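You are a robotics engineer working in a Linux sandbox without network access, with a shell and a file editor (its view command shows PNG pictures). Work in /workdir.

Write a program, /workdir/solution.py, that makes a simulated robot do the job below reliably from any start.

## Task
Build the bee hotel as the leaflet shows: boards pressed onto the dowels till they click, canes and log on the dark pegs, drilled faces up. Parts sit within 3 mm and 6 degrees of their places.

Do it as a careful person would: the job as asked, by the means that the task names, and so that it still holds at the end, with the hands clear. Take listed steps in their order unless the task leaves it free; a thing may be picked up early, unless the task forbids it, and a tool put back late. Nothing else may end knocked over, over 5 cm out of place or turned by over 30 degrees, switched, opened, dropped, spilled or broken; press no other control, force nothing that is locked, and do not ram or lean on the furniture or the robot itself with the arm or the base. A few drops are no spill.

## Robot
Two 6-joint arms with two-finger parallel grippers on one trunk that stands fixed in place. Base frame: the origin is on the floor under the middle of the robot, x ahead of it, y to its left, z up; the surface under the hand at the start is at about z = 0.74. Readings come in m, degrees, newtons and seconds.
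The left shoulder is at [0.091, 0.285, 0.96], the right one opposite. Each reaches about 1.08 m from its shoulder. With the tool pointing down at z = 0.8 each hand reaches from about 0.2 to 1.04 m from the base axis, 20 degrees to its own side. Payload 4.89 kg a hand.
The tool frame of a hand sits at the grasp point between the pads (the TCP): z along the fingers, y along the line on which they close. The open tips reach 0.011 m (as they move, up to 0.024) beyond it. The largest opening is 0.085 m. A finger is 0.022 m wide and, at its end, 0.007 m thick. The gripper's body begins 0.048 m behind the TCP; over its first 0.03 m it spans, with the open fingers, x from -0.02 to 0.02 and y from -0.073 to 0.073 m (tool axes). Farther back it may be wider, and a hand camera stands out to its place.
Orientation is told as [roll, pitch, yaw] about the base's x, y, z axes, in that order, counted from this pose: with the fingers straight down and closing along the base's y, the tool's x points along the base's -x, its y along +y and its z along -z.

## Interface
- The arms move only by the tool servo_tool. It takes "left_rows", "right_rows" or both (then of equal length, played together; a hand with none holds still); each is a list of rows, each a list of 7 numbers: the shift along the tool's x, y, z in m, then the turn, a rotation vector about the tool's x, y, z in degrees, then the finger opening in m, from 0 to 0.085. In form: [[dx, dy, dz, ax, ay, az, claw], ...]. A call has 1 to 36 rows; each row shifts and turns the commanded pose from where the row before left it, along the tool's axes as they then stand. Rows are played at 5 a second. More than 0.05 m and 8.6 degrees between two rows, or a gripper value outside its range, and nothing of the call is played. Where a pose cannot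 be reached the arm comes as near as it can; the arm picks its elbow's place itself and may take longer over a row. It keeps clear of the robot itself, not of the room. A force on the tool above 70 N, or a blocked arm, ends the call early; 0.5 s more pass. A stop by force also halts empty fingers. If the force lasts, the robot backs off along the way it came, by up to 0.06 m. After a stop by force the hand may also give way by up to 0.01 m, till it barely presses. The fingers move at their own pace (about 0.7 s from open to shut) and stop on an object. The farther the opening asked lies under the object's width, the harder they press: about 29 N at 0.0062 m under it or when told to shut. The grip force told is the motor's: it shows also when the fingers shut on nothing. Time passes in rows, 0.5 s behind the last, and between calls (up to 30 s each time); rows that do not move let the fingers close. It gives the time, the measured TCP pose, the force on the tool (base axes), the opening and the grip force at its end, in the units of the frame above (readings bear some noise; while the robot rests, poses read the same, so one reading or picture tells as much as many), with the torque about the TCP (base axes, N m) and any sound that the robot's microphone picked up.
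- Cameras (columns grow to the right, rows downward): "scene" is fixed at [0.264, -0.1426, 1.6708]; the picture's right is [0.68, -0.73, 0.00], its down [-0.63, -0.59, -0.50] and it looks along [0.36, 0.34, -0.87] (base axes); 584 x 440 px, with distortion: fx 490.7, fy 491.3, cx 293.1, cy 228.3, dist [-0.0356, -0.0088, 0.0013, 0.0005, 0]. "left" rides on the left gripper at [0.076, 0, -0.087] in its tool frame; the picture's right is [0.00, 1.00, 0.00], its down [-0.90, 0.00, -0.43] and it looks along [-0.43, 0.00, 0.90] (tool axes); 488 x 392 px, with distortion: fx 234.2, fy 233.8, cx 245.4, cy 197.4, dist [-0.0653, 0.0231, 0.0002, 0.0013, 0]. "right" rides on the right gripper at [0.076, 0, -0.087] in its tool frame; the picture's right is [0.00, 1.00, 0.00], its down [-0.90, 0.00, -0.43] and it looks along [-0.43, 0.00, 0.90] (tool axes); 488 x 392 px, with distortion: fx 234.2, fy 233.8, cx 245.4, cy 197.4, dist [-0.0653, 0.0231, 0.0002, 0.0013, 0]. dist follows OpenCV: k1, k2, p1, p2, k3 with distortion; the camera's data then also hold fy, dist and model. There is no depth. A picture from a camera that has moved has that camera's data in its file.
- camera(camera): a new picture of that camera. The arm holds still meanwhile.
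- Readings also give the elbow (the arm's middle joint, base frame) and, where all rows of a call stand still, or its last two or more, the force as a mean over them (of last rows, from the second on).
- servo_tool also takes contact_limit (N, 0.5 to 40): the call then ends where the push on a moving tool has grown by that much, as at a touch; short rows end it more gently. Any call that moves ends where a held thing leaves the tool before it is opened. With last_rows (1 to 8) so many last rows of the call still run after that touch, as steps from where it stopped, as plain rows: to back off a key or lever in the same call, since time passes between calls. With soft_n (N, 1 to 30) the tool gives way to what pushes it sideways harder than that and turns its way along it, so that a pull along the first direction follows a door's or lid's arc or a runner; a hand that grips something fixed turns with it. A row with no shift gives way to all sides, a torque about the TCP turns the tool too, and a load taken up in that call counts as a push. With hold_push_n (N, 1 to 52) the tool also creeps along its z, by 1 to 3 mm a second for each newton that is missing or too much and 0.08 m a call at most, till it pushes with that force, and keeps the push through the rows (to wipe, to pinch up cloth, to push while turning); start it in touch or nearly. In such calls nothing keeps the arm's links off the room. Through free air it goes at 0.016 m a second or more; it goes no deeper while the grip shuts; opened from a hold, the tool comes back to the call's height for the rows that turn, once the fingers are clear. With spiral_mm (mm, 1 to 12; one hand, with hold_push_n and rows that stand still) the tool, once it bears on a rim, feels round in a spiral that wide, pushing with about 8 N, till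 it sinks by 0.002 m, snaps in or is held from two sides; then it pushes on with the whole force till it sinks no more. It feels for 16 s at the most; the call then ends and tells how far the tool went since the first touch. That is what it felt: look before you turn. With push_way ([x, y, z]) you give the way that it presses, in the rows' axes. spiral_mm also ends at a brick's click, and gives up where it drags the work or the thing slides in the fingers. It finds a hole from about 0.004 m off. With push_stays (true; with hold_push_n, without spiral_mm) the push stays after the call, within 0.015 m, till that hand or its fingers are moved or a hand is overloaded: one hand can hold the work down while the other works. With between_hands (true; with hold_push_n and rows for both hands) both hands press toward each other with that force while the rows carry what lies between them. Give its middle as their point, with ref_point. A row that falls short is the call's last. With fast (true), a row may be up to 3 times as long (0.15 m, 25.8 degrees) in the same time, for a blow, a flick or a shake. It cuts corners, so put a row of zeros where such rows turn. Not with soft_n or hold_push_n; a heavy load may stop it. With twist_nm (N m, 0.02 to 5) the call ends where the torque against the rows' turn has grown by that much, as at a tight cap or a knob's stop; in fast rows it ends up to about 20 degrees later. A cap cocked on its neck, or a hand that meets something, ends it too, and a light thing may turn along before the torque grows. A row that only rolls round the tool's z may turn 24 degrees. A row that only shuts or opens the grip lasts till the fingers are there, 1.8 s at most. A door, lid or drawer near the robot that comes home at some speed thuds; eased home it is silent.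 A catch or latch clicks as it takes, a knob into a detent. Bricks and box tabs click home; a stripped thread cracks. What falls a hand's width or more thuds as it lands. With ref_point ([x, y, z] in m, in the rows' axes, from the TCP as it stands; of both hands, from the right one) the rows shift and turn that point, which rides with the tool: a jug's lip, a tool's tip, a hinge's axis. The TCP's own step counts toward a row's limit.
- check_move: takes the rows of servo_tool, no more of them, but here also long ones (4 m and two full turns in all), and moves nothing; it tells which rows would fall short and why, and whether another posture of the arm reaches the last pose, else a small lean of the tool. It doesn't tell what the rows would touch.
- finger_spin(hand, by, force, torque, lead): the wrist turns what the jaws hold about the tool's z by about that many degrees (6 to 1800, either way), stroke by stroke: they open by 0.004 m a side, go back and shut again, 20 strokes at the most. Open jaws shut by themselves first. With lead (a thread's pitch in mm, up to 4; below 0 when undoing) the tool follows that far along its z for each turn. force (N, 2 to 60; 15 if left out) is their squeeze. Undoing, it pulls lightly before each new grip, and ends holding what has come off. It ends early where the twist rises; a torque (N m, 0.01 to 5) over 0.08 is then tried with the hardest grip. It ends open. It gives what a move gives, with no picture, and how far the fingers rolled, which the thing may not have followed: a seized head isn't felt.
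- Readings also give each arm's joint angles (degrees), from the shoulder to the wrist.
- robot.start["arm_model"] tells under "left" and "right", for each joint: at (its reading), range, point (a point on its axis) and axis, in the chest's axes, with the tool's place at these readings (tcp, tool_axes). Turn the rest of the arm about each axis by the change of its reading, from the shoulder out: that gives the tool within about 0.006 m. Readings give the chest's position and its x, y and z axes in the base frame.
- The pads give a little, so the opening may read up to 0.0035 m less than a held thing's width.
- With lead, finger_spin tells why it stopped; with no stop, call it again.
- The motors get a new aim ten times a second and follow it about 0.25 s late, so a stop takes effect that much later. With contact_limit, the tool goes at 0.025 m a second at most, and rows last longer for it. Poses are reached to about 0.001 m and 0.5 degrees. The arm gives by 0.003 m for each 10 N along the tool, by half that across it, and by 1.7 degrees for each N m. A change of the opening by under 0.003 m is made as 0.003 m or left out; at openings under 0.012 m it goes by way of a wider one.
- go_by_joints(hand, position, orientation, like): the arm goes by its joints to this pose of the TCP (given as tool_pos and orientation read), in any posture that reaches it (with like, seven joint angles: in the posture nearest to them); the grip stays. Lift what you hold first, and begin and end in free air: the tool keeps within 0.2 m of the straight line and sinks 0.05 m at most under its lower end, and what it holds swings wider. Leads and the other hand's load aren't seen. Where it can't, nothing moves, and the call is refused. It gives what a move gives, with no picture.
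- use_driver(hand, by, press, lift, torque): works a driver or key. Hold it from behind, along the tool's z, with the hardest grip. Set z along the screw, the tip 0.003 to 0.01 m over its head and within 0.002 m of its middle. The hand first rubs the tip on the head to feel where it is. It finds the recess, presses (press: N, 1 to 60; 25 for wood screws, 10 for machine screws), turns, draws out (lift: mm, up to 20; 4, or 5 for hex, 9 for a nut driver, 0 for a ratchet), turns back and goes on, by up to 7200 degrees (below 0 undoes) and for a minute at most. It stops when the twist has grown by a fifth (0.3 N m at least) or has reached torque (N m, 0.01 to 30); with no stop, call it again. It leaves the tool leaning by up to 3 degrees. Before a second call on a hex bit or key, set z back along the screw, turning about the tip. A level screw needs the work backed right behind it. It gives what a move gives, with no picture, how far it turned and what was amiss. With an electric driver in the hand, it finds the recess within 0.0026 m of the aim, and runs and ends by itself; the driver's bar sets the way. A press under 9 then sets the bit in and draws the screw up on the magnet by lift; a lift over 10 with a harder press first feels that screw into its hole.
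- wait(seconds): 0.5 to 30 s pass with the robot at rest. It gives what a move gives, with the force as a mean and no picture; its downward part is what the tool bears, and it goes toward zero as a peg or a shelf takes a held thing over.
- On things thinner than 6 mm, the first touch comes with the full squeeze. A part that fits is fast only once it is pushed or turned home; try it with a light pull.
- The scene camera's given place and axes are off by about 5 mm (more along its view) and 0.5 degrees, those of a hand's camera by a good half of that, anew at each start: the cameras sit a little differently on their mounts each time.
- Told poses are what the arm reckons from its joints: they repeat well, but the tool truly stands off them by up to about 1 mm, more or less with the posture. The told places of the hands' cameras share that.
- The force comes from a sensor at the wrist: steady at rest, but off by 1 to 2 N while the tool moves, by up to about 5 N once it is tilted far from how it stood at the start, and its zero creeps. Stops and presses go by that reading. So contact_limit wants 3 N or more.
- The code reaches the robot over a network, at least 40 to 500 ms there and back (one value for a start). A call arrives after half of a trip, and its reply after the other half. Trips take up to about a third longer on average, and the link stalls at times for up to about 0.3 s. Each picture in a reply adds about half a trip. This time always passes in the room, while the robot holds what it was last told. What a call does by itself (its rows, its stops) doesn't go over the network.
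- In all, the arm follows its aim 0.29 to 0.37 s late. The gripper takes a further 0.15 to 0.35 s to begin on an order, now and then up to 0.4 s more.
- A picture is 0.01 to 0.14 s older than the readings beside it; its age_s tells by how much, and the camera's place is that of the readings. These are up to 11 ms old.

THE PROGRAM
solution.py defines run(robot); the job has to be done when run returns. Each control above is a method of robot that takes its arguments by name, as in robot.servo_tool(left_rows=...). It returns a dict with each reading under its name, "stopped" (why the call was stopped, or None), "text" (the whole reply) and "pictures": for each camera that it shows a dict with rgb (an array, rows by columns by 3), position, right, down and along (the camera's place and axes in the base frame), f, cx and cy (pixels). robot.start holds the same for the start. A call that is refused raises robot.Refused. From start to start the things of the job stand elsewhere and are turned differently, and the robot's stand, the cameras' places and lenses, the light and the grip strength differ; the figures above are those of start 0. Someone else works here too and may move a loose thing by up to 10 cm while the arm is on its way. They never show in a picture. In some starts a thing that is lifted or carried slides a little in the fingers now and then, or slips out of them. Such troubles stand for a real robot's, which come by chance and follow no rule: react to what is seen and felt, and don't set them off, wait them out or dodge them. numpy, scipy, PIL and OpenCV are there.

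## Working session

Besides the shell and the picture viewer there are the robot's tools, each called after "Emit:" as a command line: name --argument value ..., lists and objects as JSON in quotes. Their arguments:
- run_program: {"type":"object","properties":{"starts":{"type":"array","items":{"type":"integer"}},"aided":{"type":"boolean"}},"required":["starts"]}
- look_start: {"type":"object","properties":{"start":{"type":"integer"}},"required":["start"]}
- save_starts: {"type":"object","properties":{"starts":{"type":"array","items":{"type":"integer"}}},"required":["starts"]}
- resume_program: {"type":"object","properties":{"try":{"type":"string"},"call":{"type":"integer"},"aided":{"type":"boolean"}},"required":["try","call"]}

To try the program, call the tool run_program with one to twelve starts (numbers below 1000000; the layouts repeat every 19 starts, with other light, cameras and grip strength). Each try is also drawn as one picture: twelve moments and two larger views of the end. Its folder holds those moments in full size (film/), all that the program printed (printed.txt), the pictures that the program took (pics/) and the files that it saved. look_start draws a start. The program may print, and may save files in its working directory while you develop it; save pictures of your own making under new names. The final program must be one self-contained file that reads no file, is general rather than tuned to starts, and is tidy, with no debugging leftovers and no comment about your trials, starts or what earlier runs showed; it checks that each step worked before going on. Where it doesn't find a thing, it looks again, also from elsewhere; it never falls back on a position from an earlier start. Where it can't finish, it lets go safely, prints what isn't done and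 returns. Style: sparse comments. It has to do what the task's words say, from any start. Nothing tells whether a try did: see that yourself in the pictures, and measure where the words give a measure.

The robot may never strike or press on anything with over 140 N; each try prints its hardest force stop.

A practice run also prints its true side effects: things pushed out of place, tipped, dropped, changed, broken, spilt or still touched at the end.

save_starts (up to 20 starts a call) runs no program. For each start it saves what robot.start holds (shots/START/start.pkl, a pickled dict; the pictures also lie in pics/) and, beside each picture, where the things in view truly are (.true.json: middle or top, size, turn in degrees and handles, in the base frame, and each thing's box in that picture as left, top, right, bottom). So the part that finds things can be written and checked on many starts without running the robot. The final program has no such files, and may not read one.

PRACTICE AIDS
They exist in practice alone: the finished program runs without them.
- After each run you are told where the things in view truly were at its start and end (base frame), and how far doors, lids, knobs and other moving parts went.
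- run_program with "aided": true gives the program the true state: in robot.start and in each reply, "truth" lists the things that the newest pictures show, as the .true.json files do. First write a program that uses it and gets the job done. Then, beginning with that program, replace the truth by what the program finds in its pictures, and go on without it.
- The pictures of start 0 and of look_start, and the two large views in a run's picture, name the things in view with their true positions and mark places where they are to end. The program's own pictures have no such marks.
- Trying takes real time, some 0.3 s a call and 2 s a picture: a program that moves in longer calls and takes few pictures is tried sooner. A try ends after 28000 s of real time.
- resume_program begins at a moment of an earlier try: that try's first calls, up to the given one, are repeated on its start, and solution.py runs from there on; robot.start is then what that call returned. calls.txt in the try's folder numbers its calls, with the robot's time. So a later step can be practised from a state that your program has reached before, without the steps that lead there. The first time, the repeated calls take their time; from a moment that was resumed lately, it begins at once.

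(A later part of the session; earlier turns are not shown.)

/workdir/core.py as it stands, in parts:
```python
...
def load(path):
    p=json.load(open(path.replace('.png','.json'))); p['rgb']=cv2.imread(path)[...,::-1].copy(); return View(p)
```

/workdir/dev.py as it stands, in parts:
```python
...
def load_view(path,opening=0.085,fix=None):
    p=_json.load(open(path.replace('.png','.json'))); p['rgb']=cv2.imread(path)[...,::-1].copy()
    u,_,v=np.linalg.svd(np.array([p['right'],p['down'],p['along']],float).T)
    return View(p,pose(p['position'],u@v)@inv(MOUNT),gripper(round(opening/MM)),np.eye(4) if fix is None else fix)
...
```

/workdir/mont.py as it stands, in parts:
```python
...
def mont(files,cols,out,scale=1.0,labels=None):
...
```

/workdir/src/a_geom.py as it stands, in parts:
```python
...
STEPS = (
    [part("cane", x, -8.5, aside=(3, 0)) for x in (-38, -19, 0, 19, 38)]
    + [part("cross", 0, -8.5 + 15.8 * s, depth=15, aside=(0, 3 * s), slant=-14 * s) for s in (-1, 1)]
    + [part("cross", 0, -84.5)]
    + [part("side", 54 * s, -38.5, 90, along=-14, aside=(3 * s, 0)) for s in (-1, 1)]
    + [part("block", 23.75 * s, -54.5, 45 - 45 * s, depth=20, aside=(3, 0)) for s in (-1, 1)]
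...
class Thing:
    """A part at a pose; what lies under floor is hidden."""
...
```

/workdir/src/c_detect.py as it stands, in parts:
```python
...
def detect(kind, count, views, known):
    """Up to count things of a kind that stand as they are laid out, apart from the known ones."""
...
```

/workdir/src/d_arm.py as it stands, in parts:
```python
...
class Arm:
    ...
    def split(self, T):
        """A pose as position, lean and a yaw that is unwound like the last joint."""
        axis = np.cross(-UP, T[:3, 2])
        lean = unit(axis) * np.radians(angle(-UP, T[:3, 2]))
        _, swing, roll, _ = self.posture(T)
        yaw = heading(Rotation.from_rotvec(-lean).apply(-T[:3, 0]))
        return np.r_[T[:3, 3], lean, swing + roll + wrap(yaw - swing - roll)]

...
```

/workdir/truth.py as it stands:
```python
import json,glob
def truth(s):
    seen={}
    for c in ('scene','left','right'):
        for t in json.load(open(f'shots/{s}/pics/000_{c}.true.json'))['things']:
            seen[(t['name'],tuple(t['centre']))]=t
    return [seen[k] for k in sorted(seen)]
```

View /workdir/runs/027_start13/film.png

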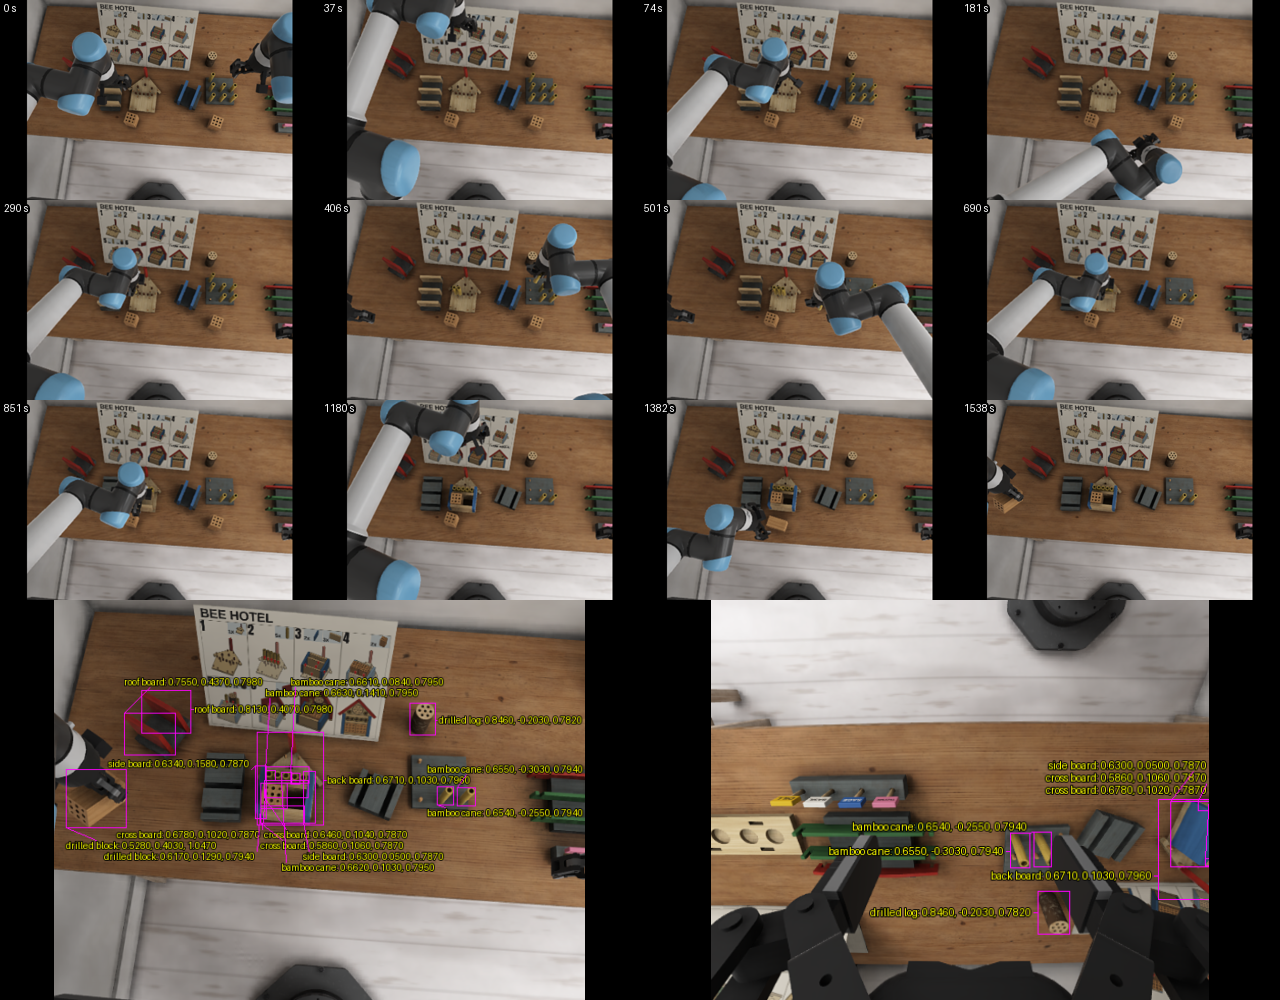

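```bash
cd /workdir && sed -n '1,/checkpoint 0/p' runs/027_start13/log.txt | cut -c1-260; sed -n '/checkpoint 5/,/checkpoint 7/p' runs/027_start13/log.txt | cut -c1-200
```

```text
find_hotel [0.83, 0.33, 0.35, 0.39, 0.4]
calibrate left [663.3 99.3 752.4 | -0.25 0.17 -92.63] 0.701 [-0.68 2.95 6.79 | 0.47 0.25 0.36]
calibrate left [659.2 97.9 751.5 | -0.18 0.32 -92.72] 0.623 [-5.53 1.01 5.60 | 0.71 0.63 0.62]
calibrate left [667.3 103.4 752.7 | 0.07 -0.06 -92.32] 0.886 [5.71 1.99 6.86 | -0.14 0.05 0.07]
calibrate right [667.3 103.4 752.0 | -0.00 0.00 -92.32] 0.866 [-1.17 2.65 3.34 | -0.17 -0.14 0.11]
candidate cane [655.1 -304.1 752.0 | -0.01 -0.01 0.00] 0.25 0.825
candidate cane [699.8 -206.5 752.1 | -0.02 0.02 4.00] 0.244 0.872
candidate cane [703.0 -302.7 751.9 | -0.01 0.01 -0.00] 0.243 0.848
candidate cane [701.8 -254.7 752.0 | -0.01 -0.02 4.00] 0.234 0.882
candidate cane [747.8 -205.1 752.0 | -0.02 0.03 4.00] 0.228 0.872
candidate cane [652.4 -208.1 752.1 | -0.02 -0.01 0.00] 0.225 0.881
candidate cane [653.8 -256.2 751.9 | -0.02 -0.00 0.00] 0.223 0.883
candidate cane [631.1 -214.0 752.0 | -0.00 -0.00 4.00] 0.087 0.466
candidate cane [636.5 -254.8 752.1 | -0.01 -0.00 12.00] 0.07 0.521
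candidate cane [629.1 -289.1 752.0 | 0.01 0.01 8.00] 0.061 0.448
candidate cross [591.5 254.5 748.1 | -0.00 0.00 92.09] 0.45 0.799
candidate cross [651.5 256.7 748.8 | -0.01 0.00 92.30] 0.45 0.957
candidate cross [711.4 259.1 748.8 | -0.00 0.00 92.34] 0.423 0.902
candidate cross [574.0 112.0 748.2 | -0.01 -0.00 87.93] 0.191 0.489
candidate cross [573.3 86.3 748.0 | -0.00 -0.01 88.69] 0.184 0.396
candidate cross [797.7 164.7 747.7 | -0.00 -0.00 87.44] 0.179 0.364
candidate side [648.8 -132.4 748.4 | 0.01 -0.01 160.85] 0.569 0.923
candidate side [668.3 -75.7 748.4 | 0.01 0.00 160.87] 0.567 0.961
candidate side [646.6 617.6 748.0 | 0.00 0.00 0.03] 0.073 0.582
candidate side [613.8 617.9 748.0 | 0.00 -0.00 -0.15] 0.073 0.475
candidate side [594.0 617.4 748.1 | 0.00 -0.00 -1.25] 0.072 0.514
candidate block [536.7 -226.2 740.3 | -0.02 -0.00 72.10] 0.465 0.861
candidate block [524.3 -222.1 740.2 | 0.00 0.00 70.62] 0.256 0.525
candidate block [532.7 -238.1 740.2 | -0.01 -0.00 71.84] 0.237 0.544
candidate block [548.9 -230.1 740.2 | 0.00 0.01 72.65] 0.208 0.488
candidate block [519.6 -234.2 740.1 | 0.01 0.00 70.99] 0.141 0.411
candidate log [1025.9 172.1 740.1 | 0.01 0.00 8.00] 0.101 0.291
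candidate log [587.7 81.8 739.7 | -0.00 -0.01 12.00] 0.1 0.324
candidate log [587.9 110.2 739.9 | -0.00 -0.00 4.00] 0.098 0.303
candidate log [589.0 137.8 740.2 | -0.00 -0.01 12.00] 0.087 0.333
candidate roof [755.0 437.0 748.5 | 0.01 0.02 62.83] 0.638 0.947
candidate roof [813.8 406.9 748.4 | -0.00 0.03 62.72] 0.624 0.959
candidate roof [849.1 77.1 747.7 | 0.02 0.00 106.59] 0.077 0.437
candidate roof [859.1 44.8 748.1 | -0.00 0.01 108.55] 0.072 0.372
candidate roof [732.0 363.9 748.4 | -0.01 0.01 85.18] 0.067 0.32
stock cane [699.8 -206.5 752.2 | -0.04 0.06 4.00] 0.913
stock cane [701.8 -254.7 752.0 | -0.03 -0.03 4.00] 0.927
stock cane [655.1 -304.2 752.1 | -0.02 -0.01 0.00] 0.89
stock cane [702.9 -302.7 752.0 | -0.04 0.02 -0.00] 0.879
stock cane [747.8 -205.2 752.0 | -0.04 0.07 4.00] 0.908
stock cane [652.4 -208.0 752.3 | -0.05 -0.04 0.00] 0.892
stock cane [653.8 -256.3 751.9 | -0.04 -0.01 0.00] 0.917
stock cross [651.4 256.5 748.7 | -0.01 0.02 92.28] 0.962
stock cross [711.3 259.1 749.1 | -0.01 0.01 92.36] 0.922
stock cross [591.5 254.4 748.2 | -0.01 0.01 92.21] 0.818
stock side [668.4 -75.7 748.5 | 0.03 0.01 160.88] 0.963
stock side [648.7 -132.5 748.6 | 0.01 -0.01 160.66] 0.916
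stock block [536.6 -226.1 740.5 | -0.02 0.00 72.14] 0.872
stock roof [754.9 437.0 748.8 | 0.02 0.05 62.77] 0.945
stock roof [813.7 406.9 748.5 | 0.01 0.06 62.63] 0.958
guesses block [('[502.5 62.2 828.5 | 34.24 -35.14 46.43]', 0.32), ('[505.7 -11.1 898.2 | 141.03 -43.60 148.79]', 0.38), ('[519.3 54.1 815.6 | 27.16 28.22 -43.97]', 0.33), ('[537.0 -224.8 735.9 | 0.61 -2.21 72.54]', 0.91), ('[518.5 -219.0 740.1 | 4.70 -0.87 73.
examine block [536.2 -225.7 740.0 | 0.00 0.00 71.65] 0.974 [ 0.01 -0.01] tilt 0.0 true [-0.  -0.9 -0.5] tilt 0
guesses block [('[459.6 -61.3 737.0 | 43.05 80.00 132.25]', 0.51), ('[457.4 -60.0 736.2 | 50.87 74.62 139.95]', 0.53)]
examine block [448.3 21.5 786.6 | 126.67 -69.25 -34.46] 0.285 [-0.48 -0.  ] tilt 102.216 
guesses block [('[468.3 344.8 760.0 | -19.93 77.62 65.98]', 0.52), ('[465.5 330.5 737.3 | -70.44 71.30 16.54]', 0.57)]
examine block [467.1 409.7 778.5 | -104.27 -67.32 -167.71] 0.327 [-0.32 -0.  ] tilt 95.453 
guesses log [('[1037.9 171.9 748.0 | -3.60 -24.57 10.15]', 0.42)]
guesses log []
checkpoint 0 call 76 cane cpu 202
checkpoint 5 call 296 cross cpu 227
pick left cross [591.7 254.2 748.4 | 0.00 -0.01 91.97] 1.0 [-0.21 -0.21 0.28 | 0.00 -0.01 -0.24]
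grasp left cross [591.7 254.2 827.1 | 0.00 -0.00 -88.03] 12 0.704
gripped 11.9 [-0.8  0.6  0.6]
load anew [-0.06 0.03 0.72 | -0.27 0.49 -0.09] 0.885 0.813 true [-0.8  0.1 -0.3] tilt 0
load  [0.35 0.48 -0.12 | 0.39 -0.23 -0.11] 0.879 0.897 true [-1.1 -0.4 -0.6] tilt 1
hotel [667.9 104.5 752.3 | -0.05 0.13 -92.24] 0.897
load  [0.72 0.39 -0.42 | 0.32 -0.58 0.00] 0.832 0.843 true [-0.5 -0.5 -1. ] tilt 1
hotel [668.1 104.1 752.5 | -0.14 0.24 -92.26] 0.865
aligned [0.07 -0.28 -0.06 | -0.07 -0.16 -0.20] free 0.032
      > 679.3 left ['stopped in row 4 (left hand): the force on the tool changed by as much as was asked; the commanded pose now li']
felt 1 10.979 [0.  0.2 1.9]
hotel [669.3 104.1 752.5 | 0.03 0.21 -92.30] 0.881
      > 703.6 left ['stopped in row 11 (left hand): the force on the tool changed by as much as was asked; the commanded pose now l']
press touch 1.317
      > 705.6 left ['heard: snap']
pressed 28 0.217 1
hotel [669.5 104.3 752.4 | -0.03 -0.07 -92.33] 0.888
seated [0.60 -1.65 -0.73 | -2.15 -0.89 -0.40] 0.868 2.255 true [-0.7 -0.3  0. ] tilt 0
checkpoint 6 call 335 cross cpu 231
pick left cross [651.6 256.2 749.0 | 0.00 -0.01 92.24] 1.0 [-0.30 -0.26 0.23 | 0.01 -0.01 -0.04]
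grasp left cross [651.6 256.2 827.8 | 0.01 -0.00 -87.76] 12 0.708
gripped 11.9 [-0.1  0.5  0.7]
load anew [-0.28 -0.34 -0.25 | -0.60 0.46 -0.22] 0.906 0.854 true [-1.1 -0.1 -1.1] tilt 1
load  [-0.25 -0.27 0.35 | -0.21 0.09 0.03] 0.845 0.846 true [-0.5 -0.  -0.9] tilt 1
hotel [669.3 104.6 752.7 | -0.01 0.11 -92.31] 0.899
load  [-0.15 0.30 0.35 | 0.31 -0.08 0.09] 0.944 0.937 true [-0.8 -0.1 -0.5] tilt 0
hotel [669.6 104.1 752.3 | -0.05 0.21 -92.30] 0.864
aligned [-0.25 0.08 -0.29 | -0.30 -0.25 0.15] free 0.03
      > 745.3 left ['stopped in row 4 (left hand): the force on the tool changed by as much as was asked; the commanded pose now li']
felt 1 12.167 [-1.   0.6  0. ]
      > 762.7 left ['the left tool went since the first touch: [-0.0009, -0.0027, -0.0005]']
spiral 9.168 [2.  0.9 6. ]
hotel [669.5 101.8 752.3 | -0.07 0.21 -92.12] 0.862
      > 787.9 left ['stopped in row 10 (left hand): the force on the tool changed by as much as was asked; the commanded pose now l']
press touch 1.317
      > 789.9 left ['heard: snap']
pressed 28 0.217 1
hotel [669.5 101.8 752.4 | -0.07 -0.04 -92.08] 0.895
seated [0.07 -0.25 0.12 | -0.02 0.17 -0.08] 0.936 0.416 true [-0.5 -0.8  0. ] tilt 0
checkpoint 7 call 375 cross cpu 235
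```

```bash
cd /workdir && sed -n '/checkpoint 5/,/checkpoint 7/p' runs/027_start3/log.txt | cut -c1-200;  sed -n '/checkpoint 14/,$p' runs/027_start3/log.txt | cut -c1-220; grep checkpoint runs/027_start3/log.txt
```

```text
checkpoint 5 call 185 cross cpu 74
pick left cross [682.1 496.8 748.2 | 0.00 -0.00 84.94] 0.837 [-1.20 -0.10 0.41 | 0.00 -0.01 -0.13]
grasp left cross [682.1 496.8 826.8 | 0.00 0.01 84.94] 12 0.547
gripped 12.1 [0.2 0.  0.4]
load anew [1.21 -0.61 -0.76 | -0.60 0.46 -0.06] 0.871 0.817 true [1.5 0.2 0.4] tilt 1
load  [0.08 0.06 -0.04 | 0.05 -0.02 -0.22] 0.91 0.904 true [-0.6  0.2  1.1] tilt 1
hotel [689.4 326.8 751.5 | 0.07 0.14 78.29] 0.84
load  [0.23 0.08 -0.14 | 0.01 -0.08 -0.13] 0.903 0.879 true [-0.   0.2  0.4] tilt 0
hotel [689.3 326.9 751.1 | 0.14 0.22 78.32] 0.771
aligned [0.42 -0.69 -0.27 | -0.30 0.20 0.14] free 0.03
      > 416.2 left ['stopped in row 4 (left hand): the force on the tool changed by as much as was asked; the commanded pose now li']
felt 1 8.605 [ 0.1 -0.4  1.2]
hotel [688.1 326.8 751.4 | 0.21 0.23 78.30] 0.827
      > 443.2 left ['stopped in row 10 (left hand): the force on the tool changed by as much as was asked; the commanded pose now l']
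press touch 1.217
      > 445.4 left ['heard: snap']
pressed 28 -0.083 1
hotel [688.2 327.3 751.4 | 0.16 0.09 78.39] 0.867
seated [-0.15 0.22 -0.56 | -0.01 -0.15 0.02] 0.93 0.791 true [-0.4 -0.1  0. ] tilt 0
checkpoint 6 call 232 cross cpu 79
pick left cross [742.0 492.2 748.0 | -0.00 0.01 84.96] 0.992 [-0.56 -0.32 0.16 | 0.00 0.01 -0.11]
grasp left cross [742.0 492.2 826.8 | -0.00 0.01 84.96] 12 0.564
gripped 12.1 [0.2 0.2 0.3]
load anew [0.49 -0.66 -0.79 | -0.59 0.56 -0.14] 0.874 0.75 true [ 0.1 -0.1  0.2] tilt 0
load  [0.19 0.09 -0.18 | -0.00 -0.05 -0.02] 0.883 0.883 true [-0.8 -0.1  0.8] tilt 1
hotel [688.5 327.2 751.5 | 0.12 0.13 78.36] 0.877
load  [0.14 0.22 0.02 | 0.17 -0.07 0.02] 0.942 0.946 true [-0.  -0.5  0.7] tilt 1
hotel [688.5 327.2 751.0 | 0.13 0.18 78.43] 0.805
aligned [-0.13 -0.10 -0.03 | -0.09 -0.15 -0.22] free 0.031
      > 490.4 left ['stopped in row 5 (left hand): the force on the tool changed by as much as was asked; the commanded pose now li']
felt 1 9.0 [1.  0.  0.6]
hotel [688.8 326.8 751.2 | 0.16 0.23 78.45] 0.884
      > 517.8 left ['stopped in row 11 (left hand): the force on the tool changed by as much as was asked; the commanded pose now l']
press touch 1.117
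      > 519.9 left ['heard: snap']
pressed 28 -0.183 1
hotel [688.7 327.3 751.3 | 0.18 0.08 78.41] 0.856
seated [0.18 -0.84 -0.74 | -0.65 -0.28 0.04] 0.906 1.37 true [-0.7 -0.6  0. ] tilt 0
checkpoint 7 call 271 cross cpu 84
checkpoint 14 call 524 cane cpu 123
pick right cane [823.5 -38.6 752.0 | -0.04 0.00 -0.00] 0.936 [-0.18 0.58 0.22 | -0.02 0.00 0.00]
grasp right cane [823.5 -38.6 832.7 | -0.02 0.01 15.00] 18 0.153
gripped 16.7 [-1.1 -0.1  0.5]
set_down [660.0 150.0 740.0 | 0.00 0.00 40.00] [660.1 150.1 820.8 | 0.00 -0.21 40.00]
load anew [-0.70 0.25 0.78 | -0.23 0.08 -0.00] 0.841 0.751 
      > 1020.1 right ['heard: thud', 'stopped in row 5 (right hand): the held thing left the tool; the commanded pose is now the measured one']
TROUBLE the cane left the right hand
guesses cane [('[660.1 148.9 739.4 | -0.05 -1.34 -116.31]', 0.9), ('[661.1 150.5 824.3 | 178.76 0.30 -15.64]', 0.86), ('[664.4 297.2 837.4 | 179.61 -0.34 -44.30]', 0.83)]
examine cane [660.8 150.3 740.0 | -0.00 -0.00 -126.21] 0.899 [ 1. -1.] tilt 0.0 
pick left cane [660.7 150.7 740.2 | -0.01 -0.00 -126.21] 0.951 [-0.24 -0.31 0.16 | -0.01 -0.00 0.00]
grasp left cane [660.7 150.7 830.9 | -0.00 0.00 -6.21] 18 0.052
gripped 16.7 [-0.1  0.3  0.7]
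load anew [-0.25 0.18 0.25 | 0.13 -0.12 0.00] 0.934 0.932 
load  [-0.23 0.13 0.28 | 0.17 0.06 -0.00] 0.904 0.915 
hotel [694.8 324.4 751.1 | 0.16 0.10 77.60] 0.781
load  [-0.38 0.38 0.10 | 0.34 0.29 -0.00] 0.642 0.658 
hotel [694.9 324.4 751.0 | 0.22 0.09 77.61] 0.748
aligned [-0.08 -0.75 0.45 | -0.07 -0.12 -0.01] free 0.004
felt 1 4.153 [-0.1  0.5  0.5]
      > 1138.5 left ['stopped in row 7 (left hand): the force on the tool changed by as much as was asked; the commanded pose now li']
press touch 0.017
hotel [694.9 324.5 751.1 | 0.21 0.12 77.57] 0.784
seated [-0.04 -1.15 0.40 | -0.58 -0.12 0.00] 0.937 1.251 true [ 20.1 -27.3   0.5] tilt 0
checkpoint 15 call 601 roof cpu 140
pick left roof [790.1 643.5 747.0 | 0.01 0.05 83.85] 1.0 [1.22 -0.26 -0.41 | 0.00 0.04 0.21]
grasp left roof [790.1 643.5 854.4 | 0.01 0.01 83.85] 12 0.473
gripped 12.1 [-0.1  0.3  0.6]
load anew [0.22 -0.13 -1.55 | -0.04 -0.23 -0.11] 0.928 0.911 true [-0.6 -0.5  0.7] tilt 0
load  [-0.29 0.31 0.42 | 0.17 0.04 -0.16] 0.855 0.867 true [-0.1  0.5  2. ] tilt 0
hotel [694.7 324.8 751.3 | 0.12 -0.02 77.55] 0.831
load  [-0.29 0.30 0.15 | 0.11 0.43 -0.13] 0.796 0.802 true [-0.8  0.5  1.8] tilt 0
hotel [694.6 324.8 751.4 | 0.21 -0.06 77.52] 0.777
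aligned [0.31 0.31 -0.28 | -0.14 0.08 -0.03] free 0.002
felt 1 1.316 [0.4 0.5 0.3]
      > 1199.1 left ['stopped in row 7 (left hand): the force on the tool changed by as much as was asked; the commanded pose now li']
press touch 1.217
      > 1201.2 left ['heard: snap']
pressed 28 0.017 1
hotel [694.3 325.5 751.5 | 0.18 -0.03 76.95] 0.798
seated [-0.14 -0.01 -0.82 | 0.44 -0.12 0.35] 0.78 1.494 true [-0.8 -0.9  0. ] tilt 0
checkpoint 16 call 634 roof cpu 149
pick left roof [855.8 635.8 747.2 | 0.00 0.02 83.88] 0.799 [0.62 -0.63 -0.32 | -0.00 0.01 0.22]
grasp left roof [855.8 635.8 854.5 | 0.00 0.01 83.88] 12 0.493
gripped 12.1 [0.2 0.5 0.2]
load anew [0.44 -0.44 -1.45 | -0.23 0.31 -0.07] 0.969 0.945 true [ 0.2 -0.1 -0.1] tilt 1
load  [-0.58 -0.32 0.22 | -0.11 0.25 -0.06] 0.938 0.942 true [-0.7  0.4  2.2] tilt 1
hotel [694.4 325.4 751.1 | 0.31 0.23 77.04] 0.817
load  [-3.54 -1.18 1.85 | -0.55 1.50 -0.00] 0.868 0.734 true [-0.2  0.4  2.2] tilt 0
SLID
load anew [0.04 0.09 -0.06 | 0.10 -0.02 -0.12] 0.953 0.95 true [-0.3  0.3  1.9] tilt 0
load  [-0.65 -0.34 0.32 | -0.15 0.28 0.04] 0.935 0.929 true [-0.1 -0.5  1.8] tilt 1
hotel [693.8 325.4 751.1 | 0.31 0.21 77.01] 0.83
load  [-2.87 -0.71 1.46 | -0.32 1.23 0.08] 0.85 0.738 true [-0.  -0.1  1.9] tilt 1
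SLID
load anew [-0.08 0.08 -0.05 | 0.05 0.04 -0.00] 0.944 0.953 true [-0.4 -0.4  1.5] tilt 1
hotel [693.8 325.3 751.1 | 0.36 0.23 77.04] 0.821
hotel [694.0 325.8 751.6 | 0.37 0.15 77.08] 0.735
aligned [-0.19 -0.14 -0.41 | 0.22 -0.15 -0.18] free 0.001
      > 1288.0 left ['stopped in row 5 (left hand): the force on the tool changed by as much as was asked; the commanded pose now li']
felt 1 10.181 [-0.5  0.3 -1.1]
      > 1306.3 left ['the left tool went since the first touch: [-0.0019, -0.001, 0.0]']
spiral -0.585 [ 5.7 -0.4  5. ]
      > 1315.1 left ['stopped in row 7 (left hand): the force on the tool changed by as much as was asked; the commanded pose now li']
press touch 1.117
      > 1317.2 left ['heard: snap']
pressed 28 -0.083 1
hotel [693.4 323.1 750.2 | -0.02 -0.04 77.03] 0.765
seated [-1.35 -0.07 0.57 | 0.02 -1.01 0.30] 1.0 3.477 true [0.3 0.4 0. ] tilt 0
checkpoint 0 call 44 cane cpu 58
checkpoint 1 call 75 cane cpu 62
checkpoint 2 call 105 cane cpu 65
checkpoint 3 call 130 cane cpu 68
checkpoint 4 call 156 cane cpu 71
checkpoint 5 call 185 cross cpu 74
checkpoint 6 call 232 cross cpu 79
checkpoint 7 call 271 cross cpu 84
checkpoint 8 call 302 side cpu 88
checkpoint 9 call 334 side cpu 91
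checkpoint 10 call 368 block cpu 95
checkpoint 11 call 410 block cpu 100
checkpoint 12 call 448 log cpu 106
checkpoint 13 call 475 cane cpu 113
checkpoint 14 call 524 cane cpu 123
checkpoint 15 call 601 roof cpu 140
checkpoint 16 call 634 roof cpu 149
```

```bash
cd /workdir && for r in 027_start13 027_start3 023_start10 023_start11 023_start12 023_start15 023_start16 023_start18; do echo $r; ls -l --time-style=full-iso runs/$r/state_00.pkl runs/$r/log.txt runs/$r/film.png runs/$r/state_1[016].pkl 2>/dev/null | awk '{print $7,$9}'; ls runs/$r/pics | wc -l; done; ls runs/027_start13/pics | head -50; df -h /workdir | tail -1
```

```text
027_start13
00:00:00.000000000 runs/027_start13/film.png
02:01:45.314858295 runs/027_start13/log.txt
01:31:58.918858295 runs/027_start13/state_00.pkl
01:47:52.246858295 runs/027_start13/state_10.pkl
01:49:21.022858295 runs/027_start13/state_11.pkl
306
027_start3
00:00:00.000000000 runs/027_start3/film.png
01:56:49.106858295 runs/027_start3/log.txt
01:27:55.550858295 runs/027_start3/state_00.pkl
01:42:02.362858295 runs/027_start3/state_10.pkl
01:43:24.758858295 runs/027_start3/state_11.pkl
01:53:04.422858295 runs/027_start3/state_16.pkl
246
023_start10
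00:00:00.000000000 runs/023_start10/film.png
23:50:30.126858295 runs/023_start10/log.txt
23:35:06.255321343 runs/023_start10/state_00.pkl
372
023_start11
00:00:00.000000000 runs/023_start11/film.png
23:44:11.414858295 runs/023_start11/log.txt
23:32:57.498858295 runs/023_start11/state_00.pkl
146
023_start12
00:00:00.000000000 runs/023_start12/film.png
23:55:50.290858295 runs/023_start12/log.txt
23:33:17.962007132 runs/023_start12/state_00.pkl
23:46:35.709628040 runs/023_start12/state_10.pkl
23:47:38.577907323 runs/023_start12/state_11.pkl
23:54:06.318858295 runs/023_start12/state_16.pkl
274
023_start15
00:00:00.000000000 runs/023_start15/film.png
23:54:09.854858295 runs/023_start15/log.txt
23:32:36.268705737 runs/023_start15/state_00.pkl
23:44:27.668715601 runs/023_start15/state_10.pkl
23:45:28.615200634 runs/023_start15/state_11.pkl
23:51:44.761158172 runs/023_start15/state_16.pkl
238
023_start16
00:00:00.000000000 runs/023_start16/film.png
23:52:05.306858295 runs/023_start16/log.txt
23:32:24.674878387 runs/023_start16/state_00.pkl
23:43:50.054075970 runs/023_start16/state_10.pkl
23:44:52.925308202 runs/023_start16/state_11.pkl
23:51:05.128920185 runs/023_start16/state_16.pkl
224
023_start18
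00:00:00.000000000 runs/023_start18/film.png
00:05:27.662858295 runs/023_start18/log.txt
23:36:14.566930432 runs/023_start18/state_00.pkl
23:54:31.466315772 runs/023_start18/state_10.pkl
23:55:46.121219801 runs/023_start18/state_11.pkl
00:04:12.019433508 runs/023_start18/state_16.pkl
366
000_left.json
000_left.png
000_right.json
000_right.png
000_scene.json
000_scene.png
005_right.json
005_right.png
008_right.json
008_right.png
012_right.json
012_right.png
015_right.json
015_right.png
021_left.json
021_left.png
024_left.json
024_left.png
028_left.json
028_left.png
032_left.json
032_left.png
035_left.json
035_left.png
039_left.json
039_left.png
043_left.json
043_left.png
047_left.json
047_left.png
050_left.json
050_left.png
054_left.json
054_left.png
059_right.json
059_right.png
063_right.json
063_right.png
066_right.json
066_right.png
070_right.json
070_right.png
075_left.json
075_left.png
079_left.json
079_left.png
082_left.json
082_left.png
086_left.json
086_left.png
/dev/vda        252G  3.0G   79G   4% /
```

```bash
cd /workdir && cat mont.py; python3 mont.py tmp/m.png 4 runs/027_start13/pics/0{05,08,12,15}_right.png runs/027_start13/pics/0{21,24,28,32,35,39}_left.png 2>&1 | tail -3
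```

```text
import cv2, numpy as np, sys
def mont(files,cols,out,scale=1.0,labels=None):
    ims=[cv2.imread(f) if isinstance(f,str) else f for f in files]
    h=max(i.shape[0] for i in ims); w=max(i.shape[1] for i in ims)
    rows=(len(ims)+cols-1)//cols
    M=np.zeros((rows*h,cols*w,3),np.uint8)
    for k,i in enumerate(ims):
        i=i.copy()
        cv2.putText(i,str(labels[k]) if labels else str(k),(5,20),0,0.6,(0,255,255),2)
        M[k//cols*h:k//cols*h+i.shape[0],k%cols*w:k%cols*w+i.shape[1]]=i
    if scale!=1: M=cv2.resize(M,None,fx=scale,fy=scale,interpolation=cv2.INTER_AREA if scale<1 else cv2.INTER_CUBIC)
    cv2.imwrite(out,M)
```

```bash
cd /workdir && python3 -c "
from mont import mont; import glob
d='runs/027_start13/pics/'
f=[d+'%03d_right.png'%k for k in (5,8,12,15)]+[d+'%03d_left.png'%k for k in (21,24,28,32,35,39)]
mont(f,4,'tmp/m.png',0.9)"
```

```text
(no output)
```

View /workdir/tmp/m.png

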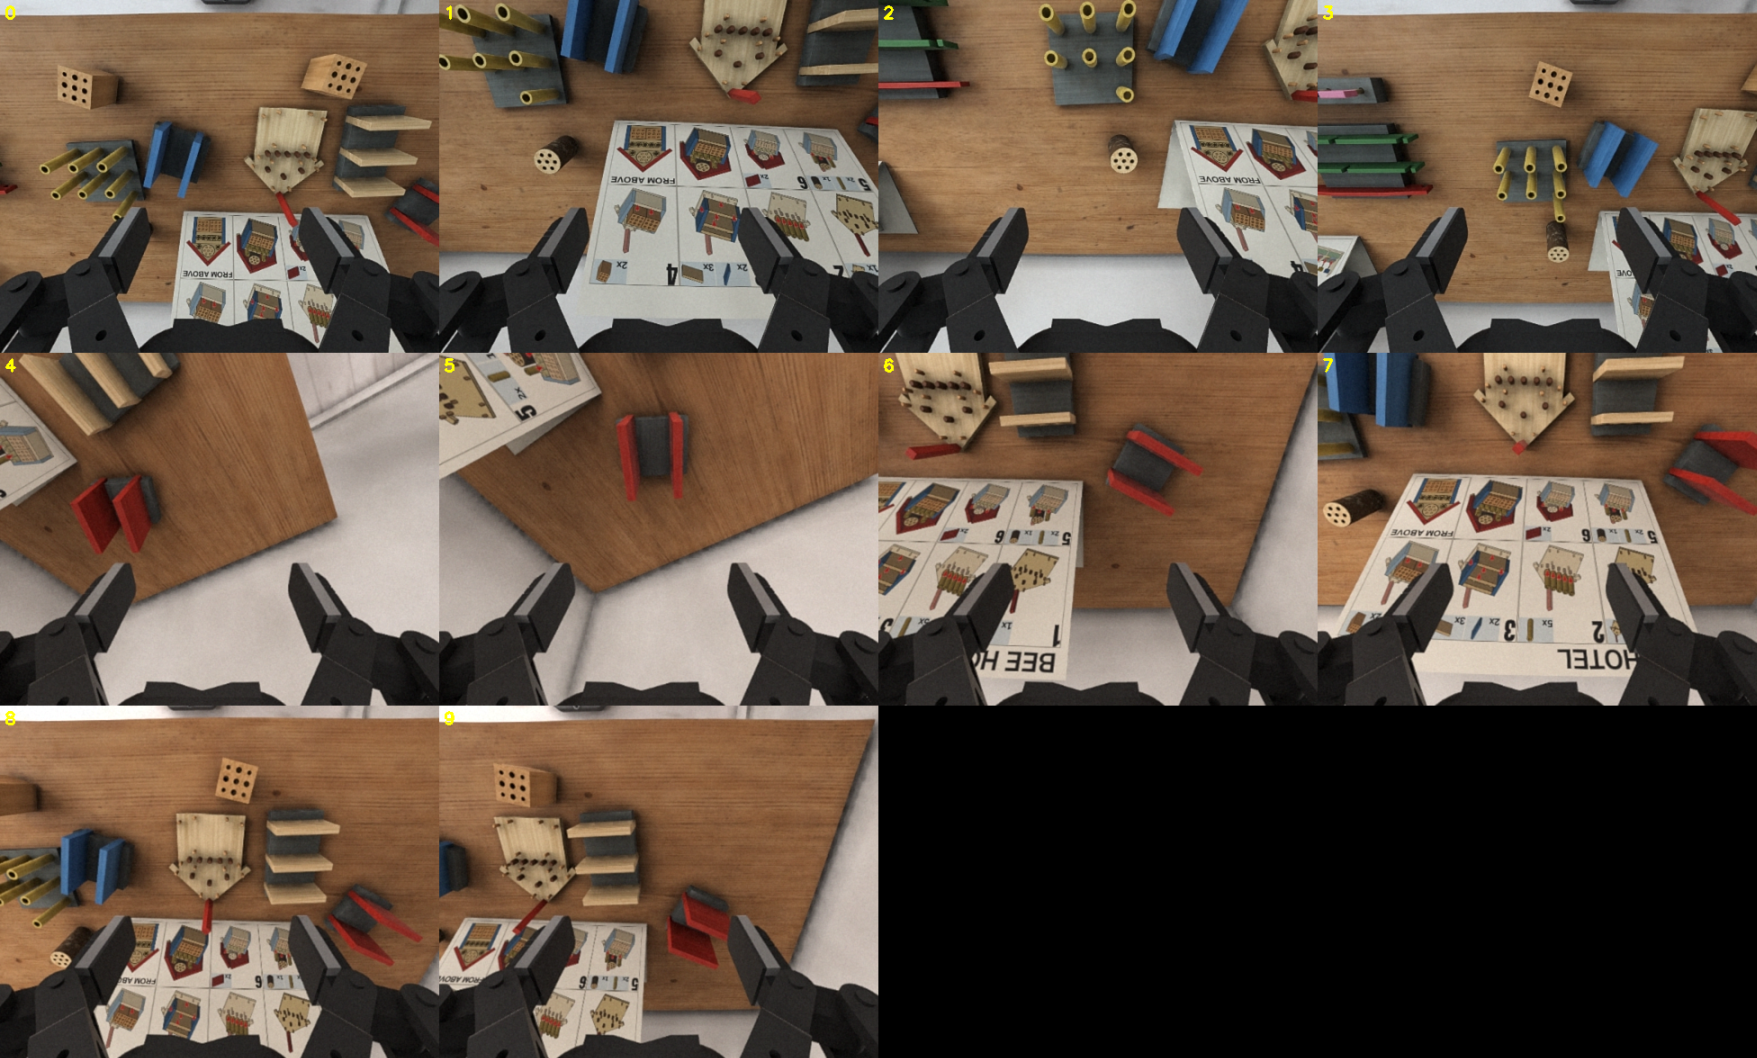

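```bash
cd /workdir && cat lib.py; cat t22.py | head -40; cat t26.py; ls runs | tr '\n' ' '; python3 -c "
import pickle,gzip
for r in ['023_start12','022_start9','021_start0']:
    try:
        try: st=pickle.load(gzip.open('runs/%s/state_00.pkl'%r,'rb'))
        except Exception: st=pickle.load(open('runs/%s/state_00.pkl'%r,'rb'))
        print(r,st.keys())
    except Exception as e: print(r,e)
"
```

```text
import glob as _g
for _f in sorted(_g.glob('/workdir/src/*.py'))+['/workdir/dev.py']: exec(compile(open(_f).read(),_f,'exec'))
from mont import mont
from truth import truth
import glob,time,pickle
np.set_printoptions(suppress=True,precision=4,linewidth=160)
from t20 import *

def cases(kinds):
    seen=set()
    for d in sorted(glob.glob('runs/026*')):
        for b in range(3):
            D=pickle.load(open(f'{d}/drop{b}.pkl','rb'))
            known=[Thing('back',D['hotel'])]+[Thing(*t) for t in D['loose']]
            for k,t in fallen(D):
                c=np.array(t['centre']); key=(d,k,tuple(np.round(c,2)))
                if key in seen or c[2]<0.7 or k not in kinds or any(np.linalg.norm(o.middle-c)<0.012 and o.kind==k for o in known): continue
                seen.add(key)
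                vs=[unpack(p) for p in D['views']]
                vs=[v for v in vs if v.sees(c[None])[0]]
                vs=sorted(vs,key=lambda v:np.linalg.norm(v.T[:3,3]-c))[:5]
                others=[np.array(u['centre']) for u in D['truth'] if k in u['name']]
                yield f'{d[14:]}.{b}',k,t,c,vs,known,others
if __name__=='__main__':
  for name,k,t,c,vs,known,others in cases(sys.argv[1:]):
    t0=time.time()
    area=c[:2]+[0.03,-0.02]+np.array([[-0.17],[0.17]])
    out=[]
    for score,T in tumbled(k,vs,known,area,6):
        th=Thing(k,T); e0=np.linalg.norm(th.middle-c)
        th.T,share=fit(th,vs,known,TUMBLED,th.T@pose(th.shape.middle),(8,6,4,3,2))
        e=np.linalg.norm(th.middle-c); eo=min(np.linalg.norm(th.middle-o) for o in others)
        out.append((share,score,e0*1000,e*1000,angle(th.T[:3,2],UP),'T' if e<0.004 else 'o' if eo<0.004 else '-'))
    print(name,k,t['tilt'],len(vs),'%.1fs'%(time.time()-t0),' | '.join('%.2f %.3f %.0f>%.0f %.0f%s'%o for o in sorted(out,reverse=True)[:3]),flush=True)
from t22 import *
class R:
    def __init__(s,n): s.start=pickle.load(open(f'shots/{n}/start.pkl','rb'))
for k in SIZE:
    t0=time.time(); g=all_grips(k); print(k,len(g),'%.1f'%(time.time()-t0))
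benches={}
for name,k,t,c,vs,known,others in cases(sys.argv[1:]):
    n=int(name.split('.')[0]); job=Job(R(n)); job.hotel,job.loose=known[0],known[1:]
    if n not in benches:
        D=pickle.load(open(f'runs/026_start{n}/drop0.pkl','rb')); benches[n]=Bench([unpack(p) for p in D['views'][:10]]); print('front',benches[n].front,benches[n].end)
    job.bench=benches[n]
    for u in truth(n):
        if 'cane' in u['name'] or any(b in u['name'] for b in DOWEL_SPAN):
            th=from_truth(u); job.racks.append(Thing('stand' if th.kind=='cane' else 'rack',th.T))
    area=c[:2]+np.array([[-0.06],[0.06]])
    fits=[settle(Thing(k,T),vs,known) for T in guesses(k,vs,known,area)]
    fits=[f for f in fits if np.linalg.norm(Thing(k,f[0]).middle-c)<0.007]
    if not fits: print(name,k,'not found'); continue
    T,share=max(fits,key=lambda f:f[1])
    T=min((T@F for F in flips(k)),key=lambda T:abs(angle(T[:3,2],UP)-t['tilt']))
    th=Thing(k,T); th.T=laid(th); t0=time.time()
    g=job.grasps([th],[job.left,job.right],all_grips(k))
    s=f'{name} {k} {t["tilt"]} z{c[2]:.3f} {time.time()-t0:.0f}s '
    if g:
        g=g[0]; W=th.T@g.spin@g.grip; s+='%s cost %.1f lean %.0f w%d'%(g.arm.name,g.cost,angle(W[:3,2],-UP),breadth(k,g.grip))
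        g.arm.T=raised(W,0.12); g.arm.load=Load(k,inv(g.grip),breadth(k,g.grip)); t0=time.time()
        try:
            p=job.free_place(g.arm); s+=' -> tilt %.0f lean %.0f at %s %.0fs'%(angle(p.T[:3,2],UP),angle((p.T@g.grip)[:3,2],-UP),np.round(p.middle,2),time.time()-t0)
        except Trouble as e: s+=str(e)
    else: s+='NO GRASP'
    print(s,flush=True)
002_start1 003_start0 004_start0 005_start0 006_start0 007_start0 008_start0 009_start0 010_start1 010_start2 010_start3 010_start4 010_start5 010_start6 011_start1 012_start1 013_start1 014_start1 015_start0 016_start0 017_start0 018_start0 019_start1 019_start2 019_start4 020_start1 021_start1 022_start3 022_start5 022_start6 022_start7 022_start8 022_start9 023_start10 023_start11 023_start12 023_start13 023_start14 023_start15 023_start16 023_start17 023_start18 024_start15 025_start7 026_start10 026_start11 026_start13 026_start18 026_start2 026_start3 026_start7 026_start9 027_start13 027_start3 023_start12 dict_keys(['calls', 'hotel', 'n', 'loose', 'clutter', 'fix', 'claw'])
022_start9 dict_keys(['calls', 'hotel', 'n', 'loose', 'clutter', 'fix', 'claw'])
021_start0 [Errno 2] No such file or directory: 'runs/021_start0/state_00.pkl'
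```

```bash
cd /workdir && cat truth.py; cat > t27.py <<'EOF'
from lib import *
import gzip,sys,json,re
def state(d):
    try: return pickle.load(gzip.open(d+'/state_00.pkl','rb'))
    except Exception: return pickle.load(open(d+'/state_00.pkl','rb'))
def survey_views(d):
    st=state(d); vs=[]
    for f in sorted(glob.glob(d+'/pics/*_left.png')+glob.glob(d+'/pics/*_right.png')):
        n=int(f.split('/')[-1][:3])
        if n==0 or n>st['calls']: continue
        v=load_view(f,fix=st['fix'][0 if 'left' in f else 1])
        if abs(v.tool[2,3]-1.05)<0.003: vs.append(v)
    return st,vs[:10]
if __name__=='__main__':
  import builtins
  note=lambda *a:None
  for d in sys.argv[2:]:
    try: st,vs=survey_views(d)
    except Exception as e: print(d,e); continue
    n=int(d.split('start')[1]); tr=truth(n)
    things=[Thing('back',st['hotel'])]; out=f'{d} {len(vs)}'
    for kind,count in collections.Counter(s.kind for s in STEPS).items():
        if sys.argv[1]!='all' and kind not in sys.argv[1]: continue
        t0=time.time(); f=detect(kind,count,vs,things); things+=f
        cs=[np.array(t['centre']) for t in tr if kind in t['name']]
        e=[min(np.linalg.norm(t.middle-c) for c in cs)*1000 for t in f]
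        out+=f' | {kind} {len(f)}/{count} e{max(e,default=0):.0f} {time.time()-t0:.0f}s'+('!!!' if len(f)<count else '')
    print(out,flush=True)
EOF
export OMP_NUM_THREADS=1 OPENBLAS_NUM_THREADS=1; time python3 t27.py all runs/027_start13 runs/027_start3
```

```text
import json,glob
def truth(s):
    seen={}
    for c in ('scene','left','right'):
        for t in json.load(open(f'shots/{s}/pics/000_{c}.true.json'))['things']:
            seen[(t['name'],tuple(t['centre']))]=t
    return [seen[k] for k in sorted(seen)]
candidate cane [655.3 -304.3 752.1 | -0.00 -0.01 4.00] 0.246 0.784
candidate cane [702.9 -303.2 752.1 | -0.01 0.01 -0.00] 0.246 0.85
candidate cane [699.9 -207.1 752.2 | -0.02 0.01 4.00] 0.241 0.859
candidate cane [701.6 -255.1 752.2 | -0.01 -0.01 0.00] 0.24 0.872
candidate cane [652.3 -208.4 752.2 | -0.02 -0.01 0.00] 0.23 0.813
candidate cane [653.7 -256.6 752.1 | -0.01 0.00 4.00] 0.227 0.864
candidate cane [747.7 -205.7 752.1 | -0.02 0.04 4.00] 0.222 0.803
candidate cane [630.3 -215.7 752.1 | 0.00 -0.01 4.00] 0.089 0.436
candidate cane [636.3 -255.1 752.0 | -0.01 -0.01 12.00] 0.071 0.571
candidate cane [629.3 -289.3 752.1 | 0.01 0.01 8.00] 0.061 0.434
candidate cross [590.6 255.0 747.7 | -0.01 0.01 92.06] 0.449 0.722
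candidate cross [650.7 256.9 748.2 | -0.02 0.01 92.43] 0.445 0.86
candidate cross [710.7 259.6 747.9 | -0.01 -0.01 92.63] 0.42 0.813
candidate cross [573.3 112.2 748.1 | -0.00 -0.00 88.88] 0.179 0.493
candidate cross [796.3 164.7 747.7 | -0.00 -0.01 87.51] 0.17 0.329
candidate cross [795.8 150.4 747.9 | 0.00 0.00 87.64] 0.165 0.364
candidate side [648.6 -132.6 747.9 | 0.01 -0.01 160.87] 0.561 0.907
candidate side [668.3 -75.9 747.9 | 0.02 -0.01 160.86] 0.559 0.944
candidate side [645.5 617.0 747.9 | 0.00 0.00 0.10] 0.074 0.614
candidate side [612.7 617.2 747.9 | 0.00 0.00 -0.20] 0.074 0.51
candidate side [592.8 617.1 748.1 | 0.00 -0.01 -0.80] 0.074 0.583
candidate block [536.6 -226.6 740.4 | 0.02 0.01 72.61] 0.477 0.811
candidate block [524.2 -222.4 740.4 | 0.01 0.01 70.61] 0.258 0.532
candidate block [532.8 -238.9 740.1 | -0.02 -0.00 71.03] 0.241 0.492
candidate block [524.9 145.4 739.4 | -0.02 -0.01 76.73] 0.236 0.728
candidate block [548.7 -230.6 740.4 | 0.00 0.00 71.46] 0.212 0.477
candidate log [588.2 82.2 739.7 | -0.00 -0.00 12.00] 0.101 0.3
candidate log [1026.7 171.9 740.0 | 0.01 0.00 8.00] 0.096 0.287
candidate log [587.2 138.9 740.1 | 0.00 0.00 12.00] 0.093 0.311
candidate log [586.4 113.6 739.8 | 0.00 -0.01 -0.00] 0.089 0.278
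candidate roof [754.2 437.6 747.6 | 0.01 0.02 62.78] 0.63 0.934
candidate roof [813.0 407.4 747.4 | -0.00 0.03 62.68] 0.618 0.91
candidate roof [848.1 77.9 748.1 | 0.01 0.01 106.51] 0.076 0.437
candidate roof [858.7 44.2 748.0 | 0.01 0.01 107.80] 0.07 0.377
candidate roof [730.4 364.6 748.6 | -0.01 0.02 84.62] 0.068 0.355
runs/027_start13 10 | cane 7/7 e48 4s | cross 3/3 e1 6s | side 2/2 e1 3s | block 2/2 e1 4s | log 0/1 e0 3s!!! | roof 2/2 e1 3s
candidate cane [728.6 -28.1 751.8 | -0.03 0.00 -0.00] 0.239 0.837
candidate cane [823.7 -39.6 752.0 | -0.02 0.01 -0.00] 0.238 0.815
candidate cane [776.1 -33.9 752.0 | -0.02 0.00 -0.00] 0.225 0.838
candidate cane [770.4 -81.6 751.9 | -0.03 0.01 4.00] 0.222 0.765
candidate cane [764.8 -129.4 752.0 | -0.03 0.01 -0.00] 0.213 0.787
candidate cane [717.4 -123.4 751.9 | -0.03 -0.01 0.00] 0.207 0.812
candidate cane [722.9 -75.7 751.9 | -0.02 0.02 4.00] 0.202 0.85
candidate cane [977.1 131.0 752.1 | -0.02 -0.00 8.00] 0.04 0.363
candidate cane [755.6 -150.6 751.9 | 0.01 -0.02 -0.00] 0.039 0.275
candidate cane [760.6 -114.0 752.1 | 0.01 0.01 8.00] 0.038 0.327
candidate cross [741.4 493.1 747.5 | -0.01 0.01 85.05] 0.647 0.977
candidate cross [801.0 487.9 747.4 | -0.01 0.00 84.95] 0.595 0.963
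candidate cross [681.8 498.4 747.3 | 0.00 0.01 85.02] 0.578 0.964
candidate cross [615.9 306.9 747.8 | -0.00 0.00 124.07] 0.125 0.391
candidate cross [729.1 366.4 748.1 | -0.00 -0.00 168.47] 0.12 0.411
candidate cross [976.5 350.6 748.1 | -0.00 0.00 5.47] 0.101 0.459
candidate side [756.8 168.8 747.2 | 0.01 0.00 173.05] 0.563 0.931
candidate side [749.9 109.2 746.7 | 0.02 0.03 172.97] 0.56 0.894
candidate side [593.9 -369.5 748.1 | 0.00 0.00 90.07] 0.172 0.361
candidate side [594.1 -386.6 748.0 | 0.00 0.00 89.66] 0.155 0.548
candidate side [572.1 -357.5 748.0 | -0.00 -0.00 90.04] 0.096 0.569
candidate block [616.2 94.3 739.0 | -0.01 0.02 77.42] 0.37 0.788
candidate block [873.2 285.6 738.6 | -0.06 -0.04 12.81] 0.342 0.8
candidate block [612.6 80.8 739.3 | 0.01 0.01 75.56] 0.187 0.4
candidate block [859.0 283.8 739.3 | 0.02 -0.00 6.70] 0.141 0.375
candidate block [514.8 -236.0 739.9 | -0.00 0.00 0.54] 0.043 0.242
candidate log [555.6 -46.7 739.2 | -0.01 0.02 12.00] 0.555 0.871
candidate log [1113.5 348.7 739.9 | 0.01 -0.01 8.00] 0.139 0.24
candidate log [1123.0 373.0 739.9 | 0.01 -0.00 4.00] 0.13 0.299
candidate log [625.5 318.3 739.8 | -0.00 -0.01 8.00] 0.103 0.273
candidate roof [789.3 642.4 747.1 | 0.00 0.01 83.78] 0.586 0.936
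candidate roof [854.5 634.9 747.4 | -0.01 0.02 83.51] 0.531 0.946
candidate roof [779.7 576.2 748.0 | 0.01 0.01 80.21] 0.378 0.401
candidate roof [839.5 568.8 747.9 | 0.01 -0.00 64.71] 0.341 0.381
candidate roof [843.9 578.2 747.9 | -0.01 0.00 75.92] 0.329 0.317
runs/027_start3 10 | cane 7/7 e47 4s | cross 3/3 e1 5s | side 2/2 e1 3s | block 2/2 e1 5s | log 1/1 e1 3s | roof 2/2 e2 3s
real	0m46.624s
user	0m42.793s
sys	0m4.753s
```

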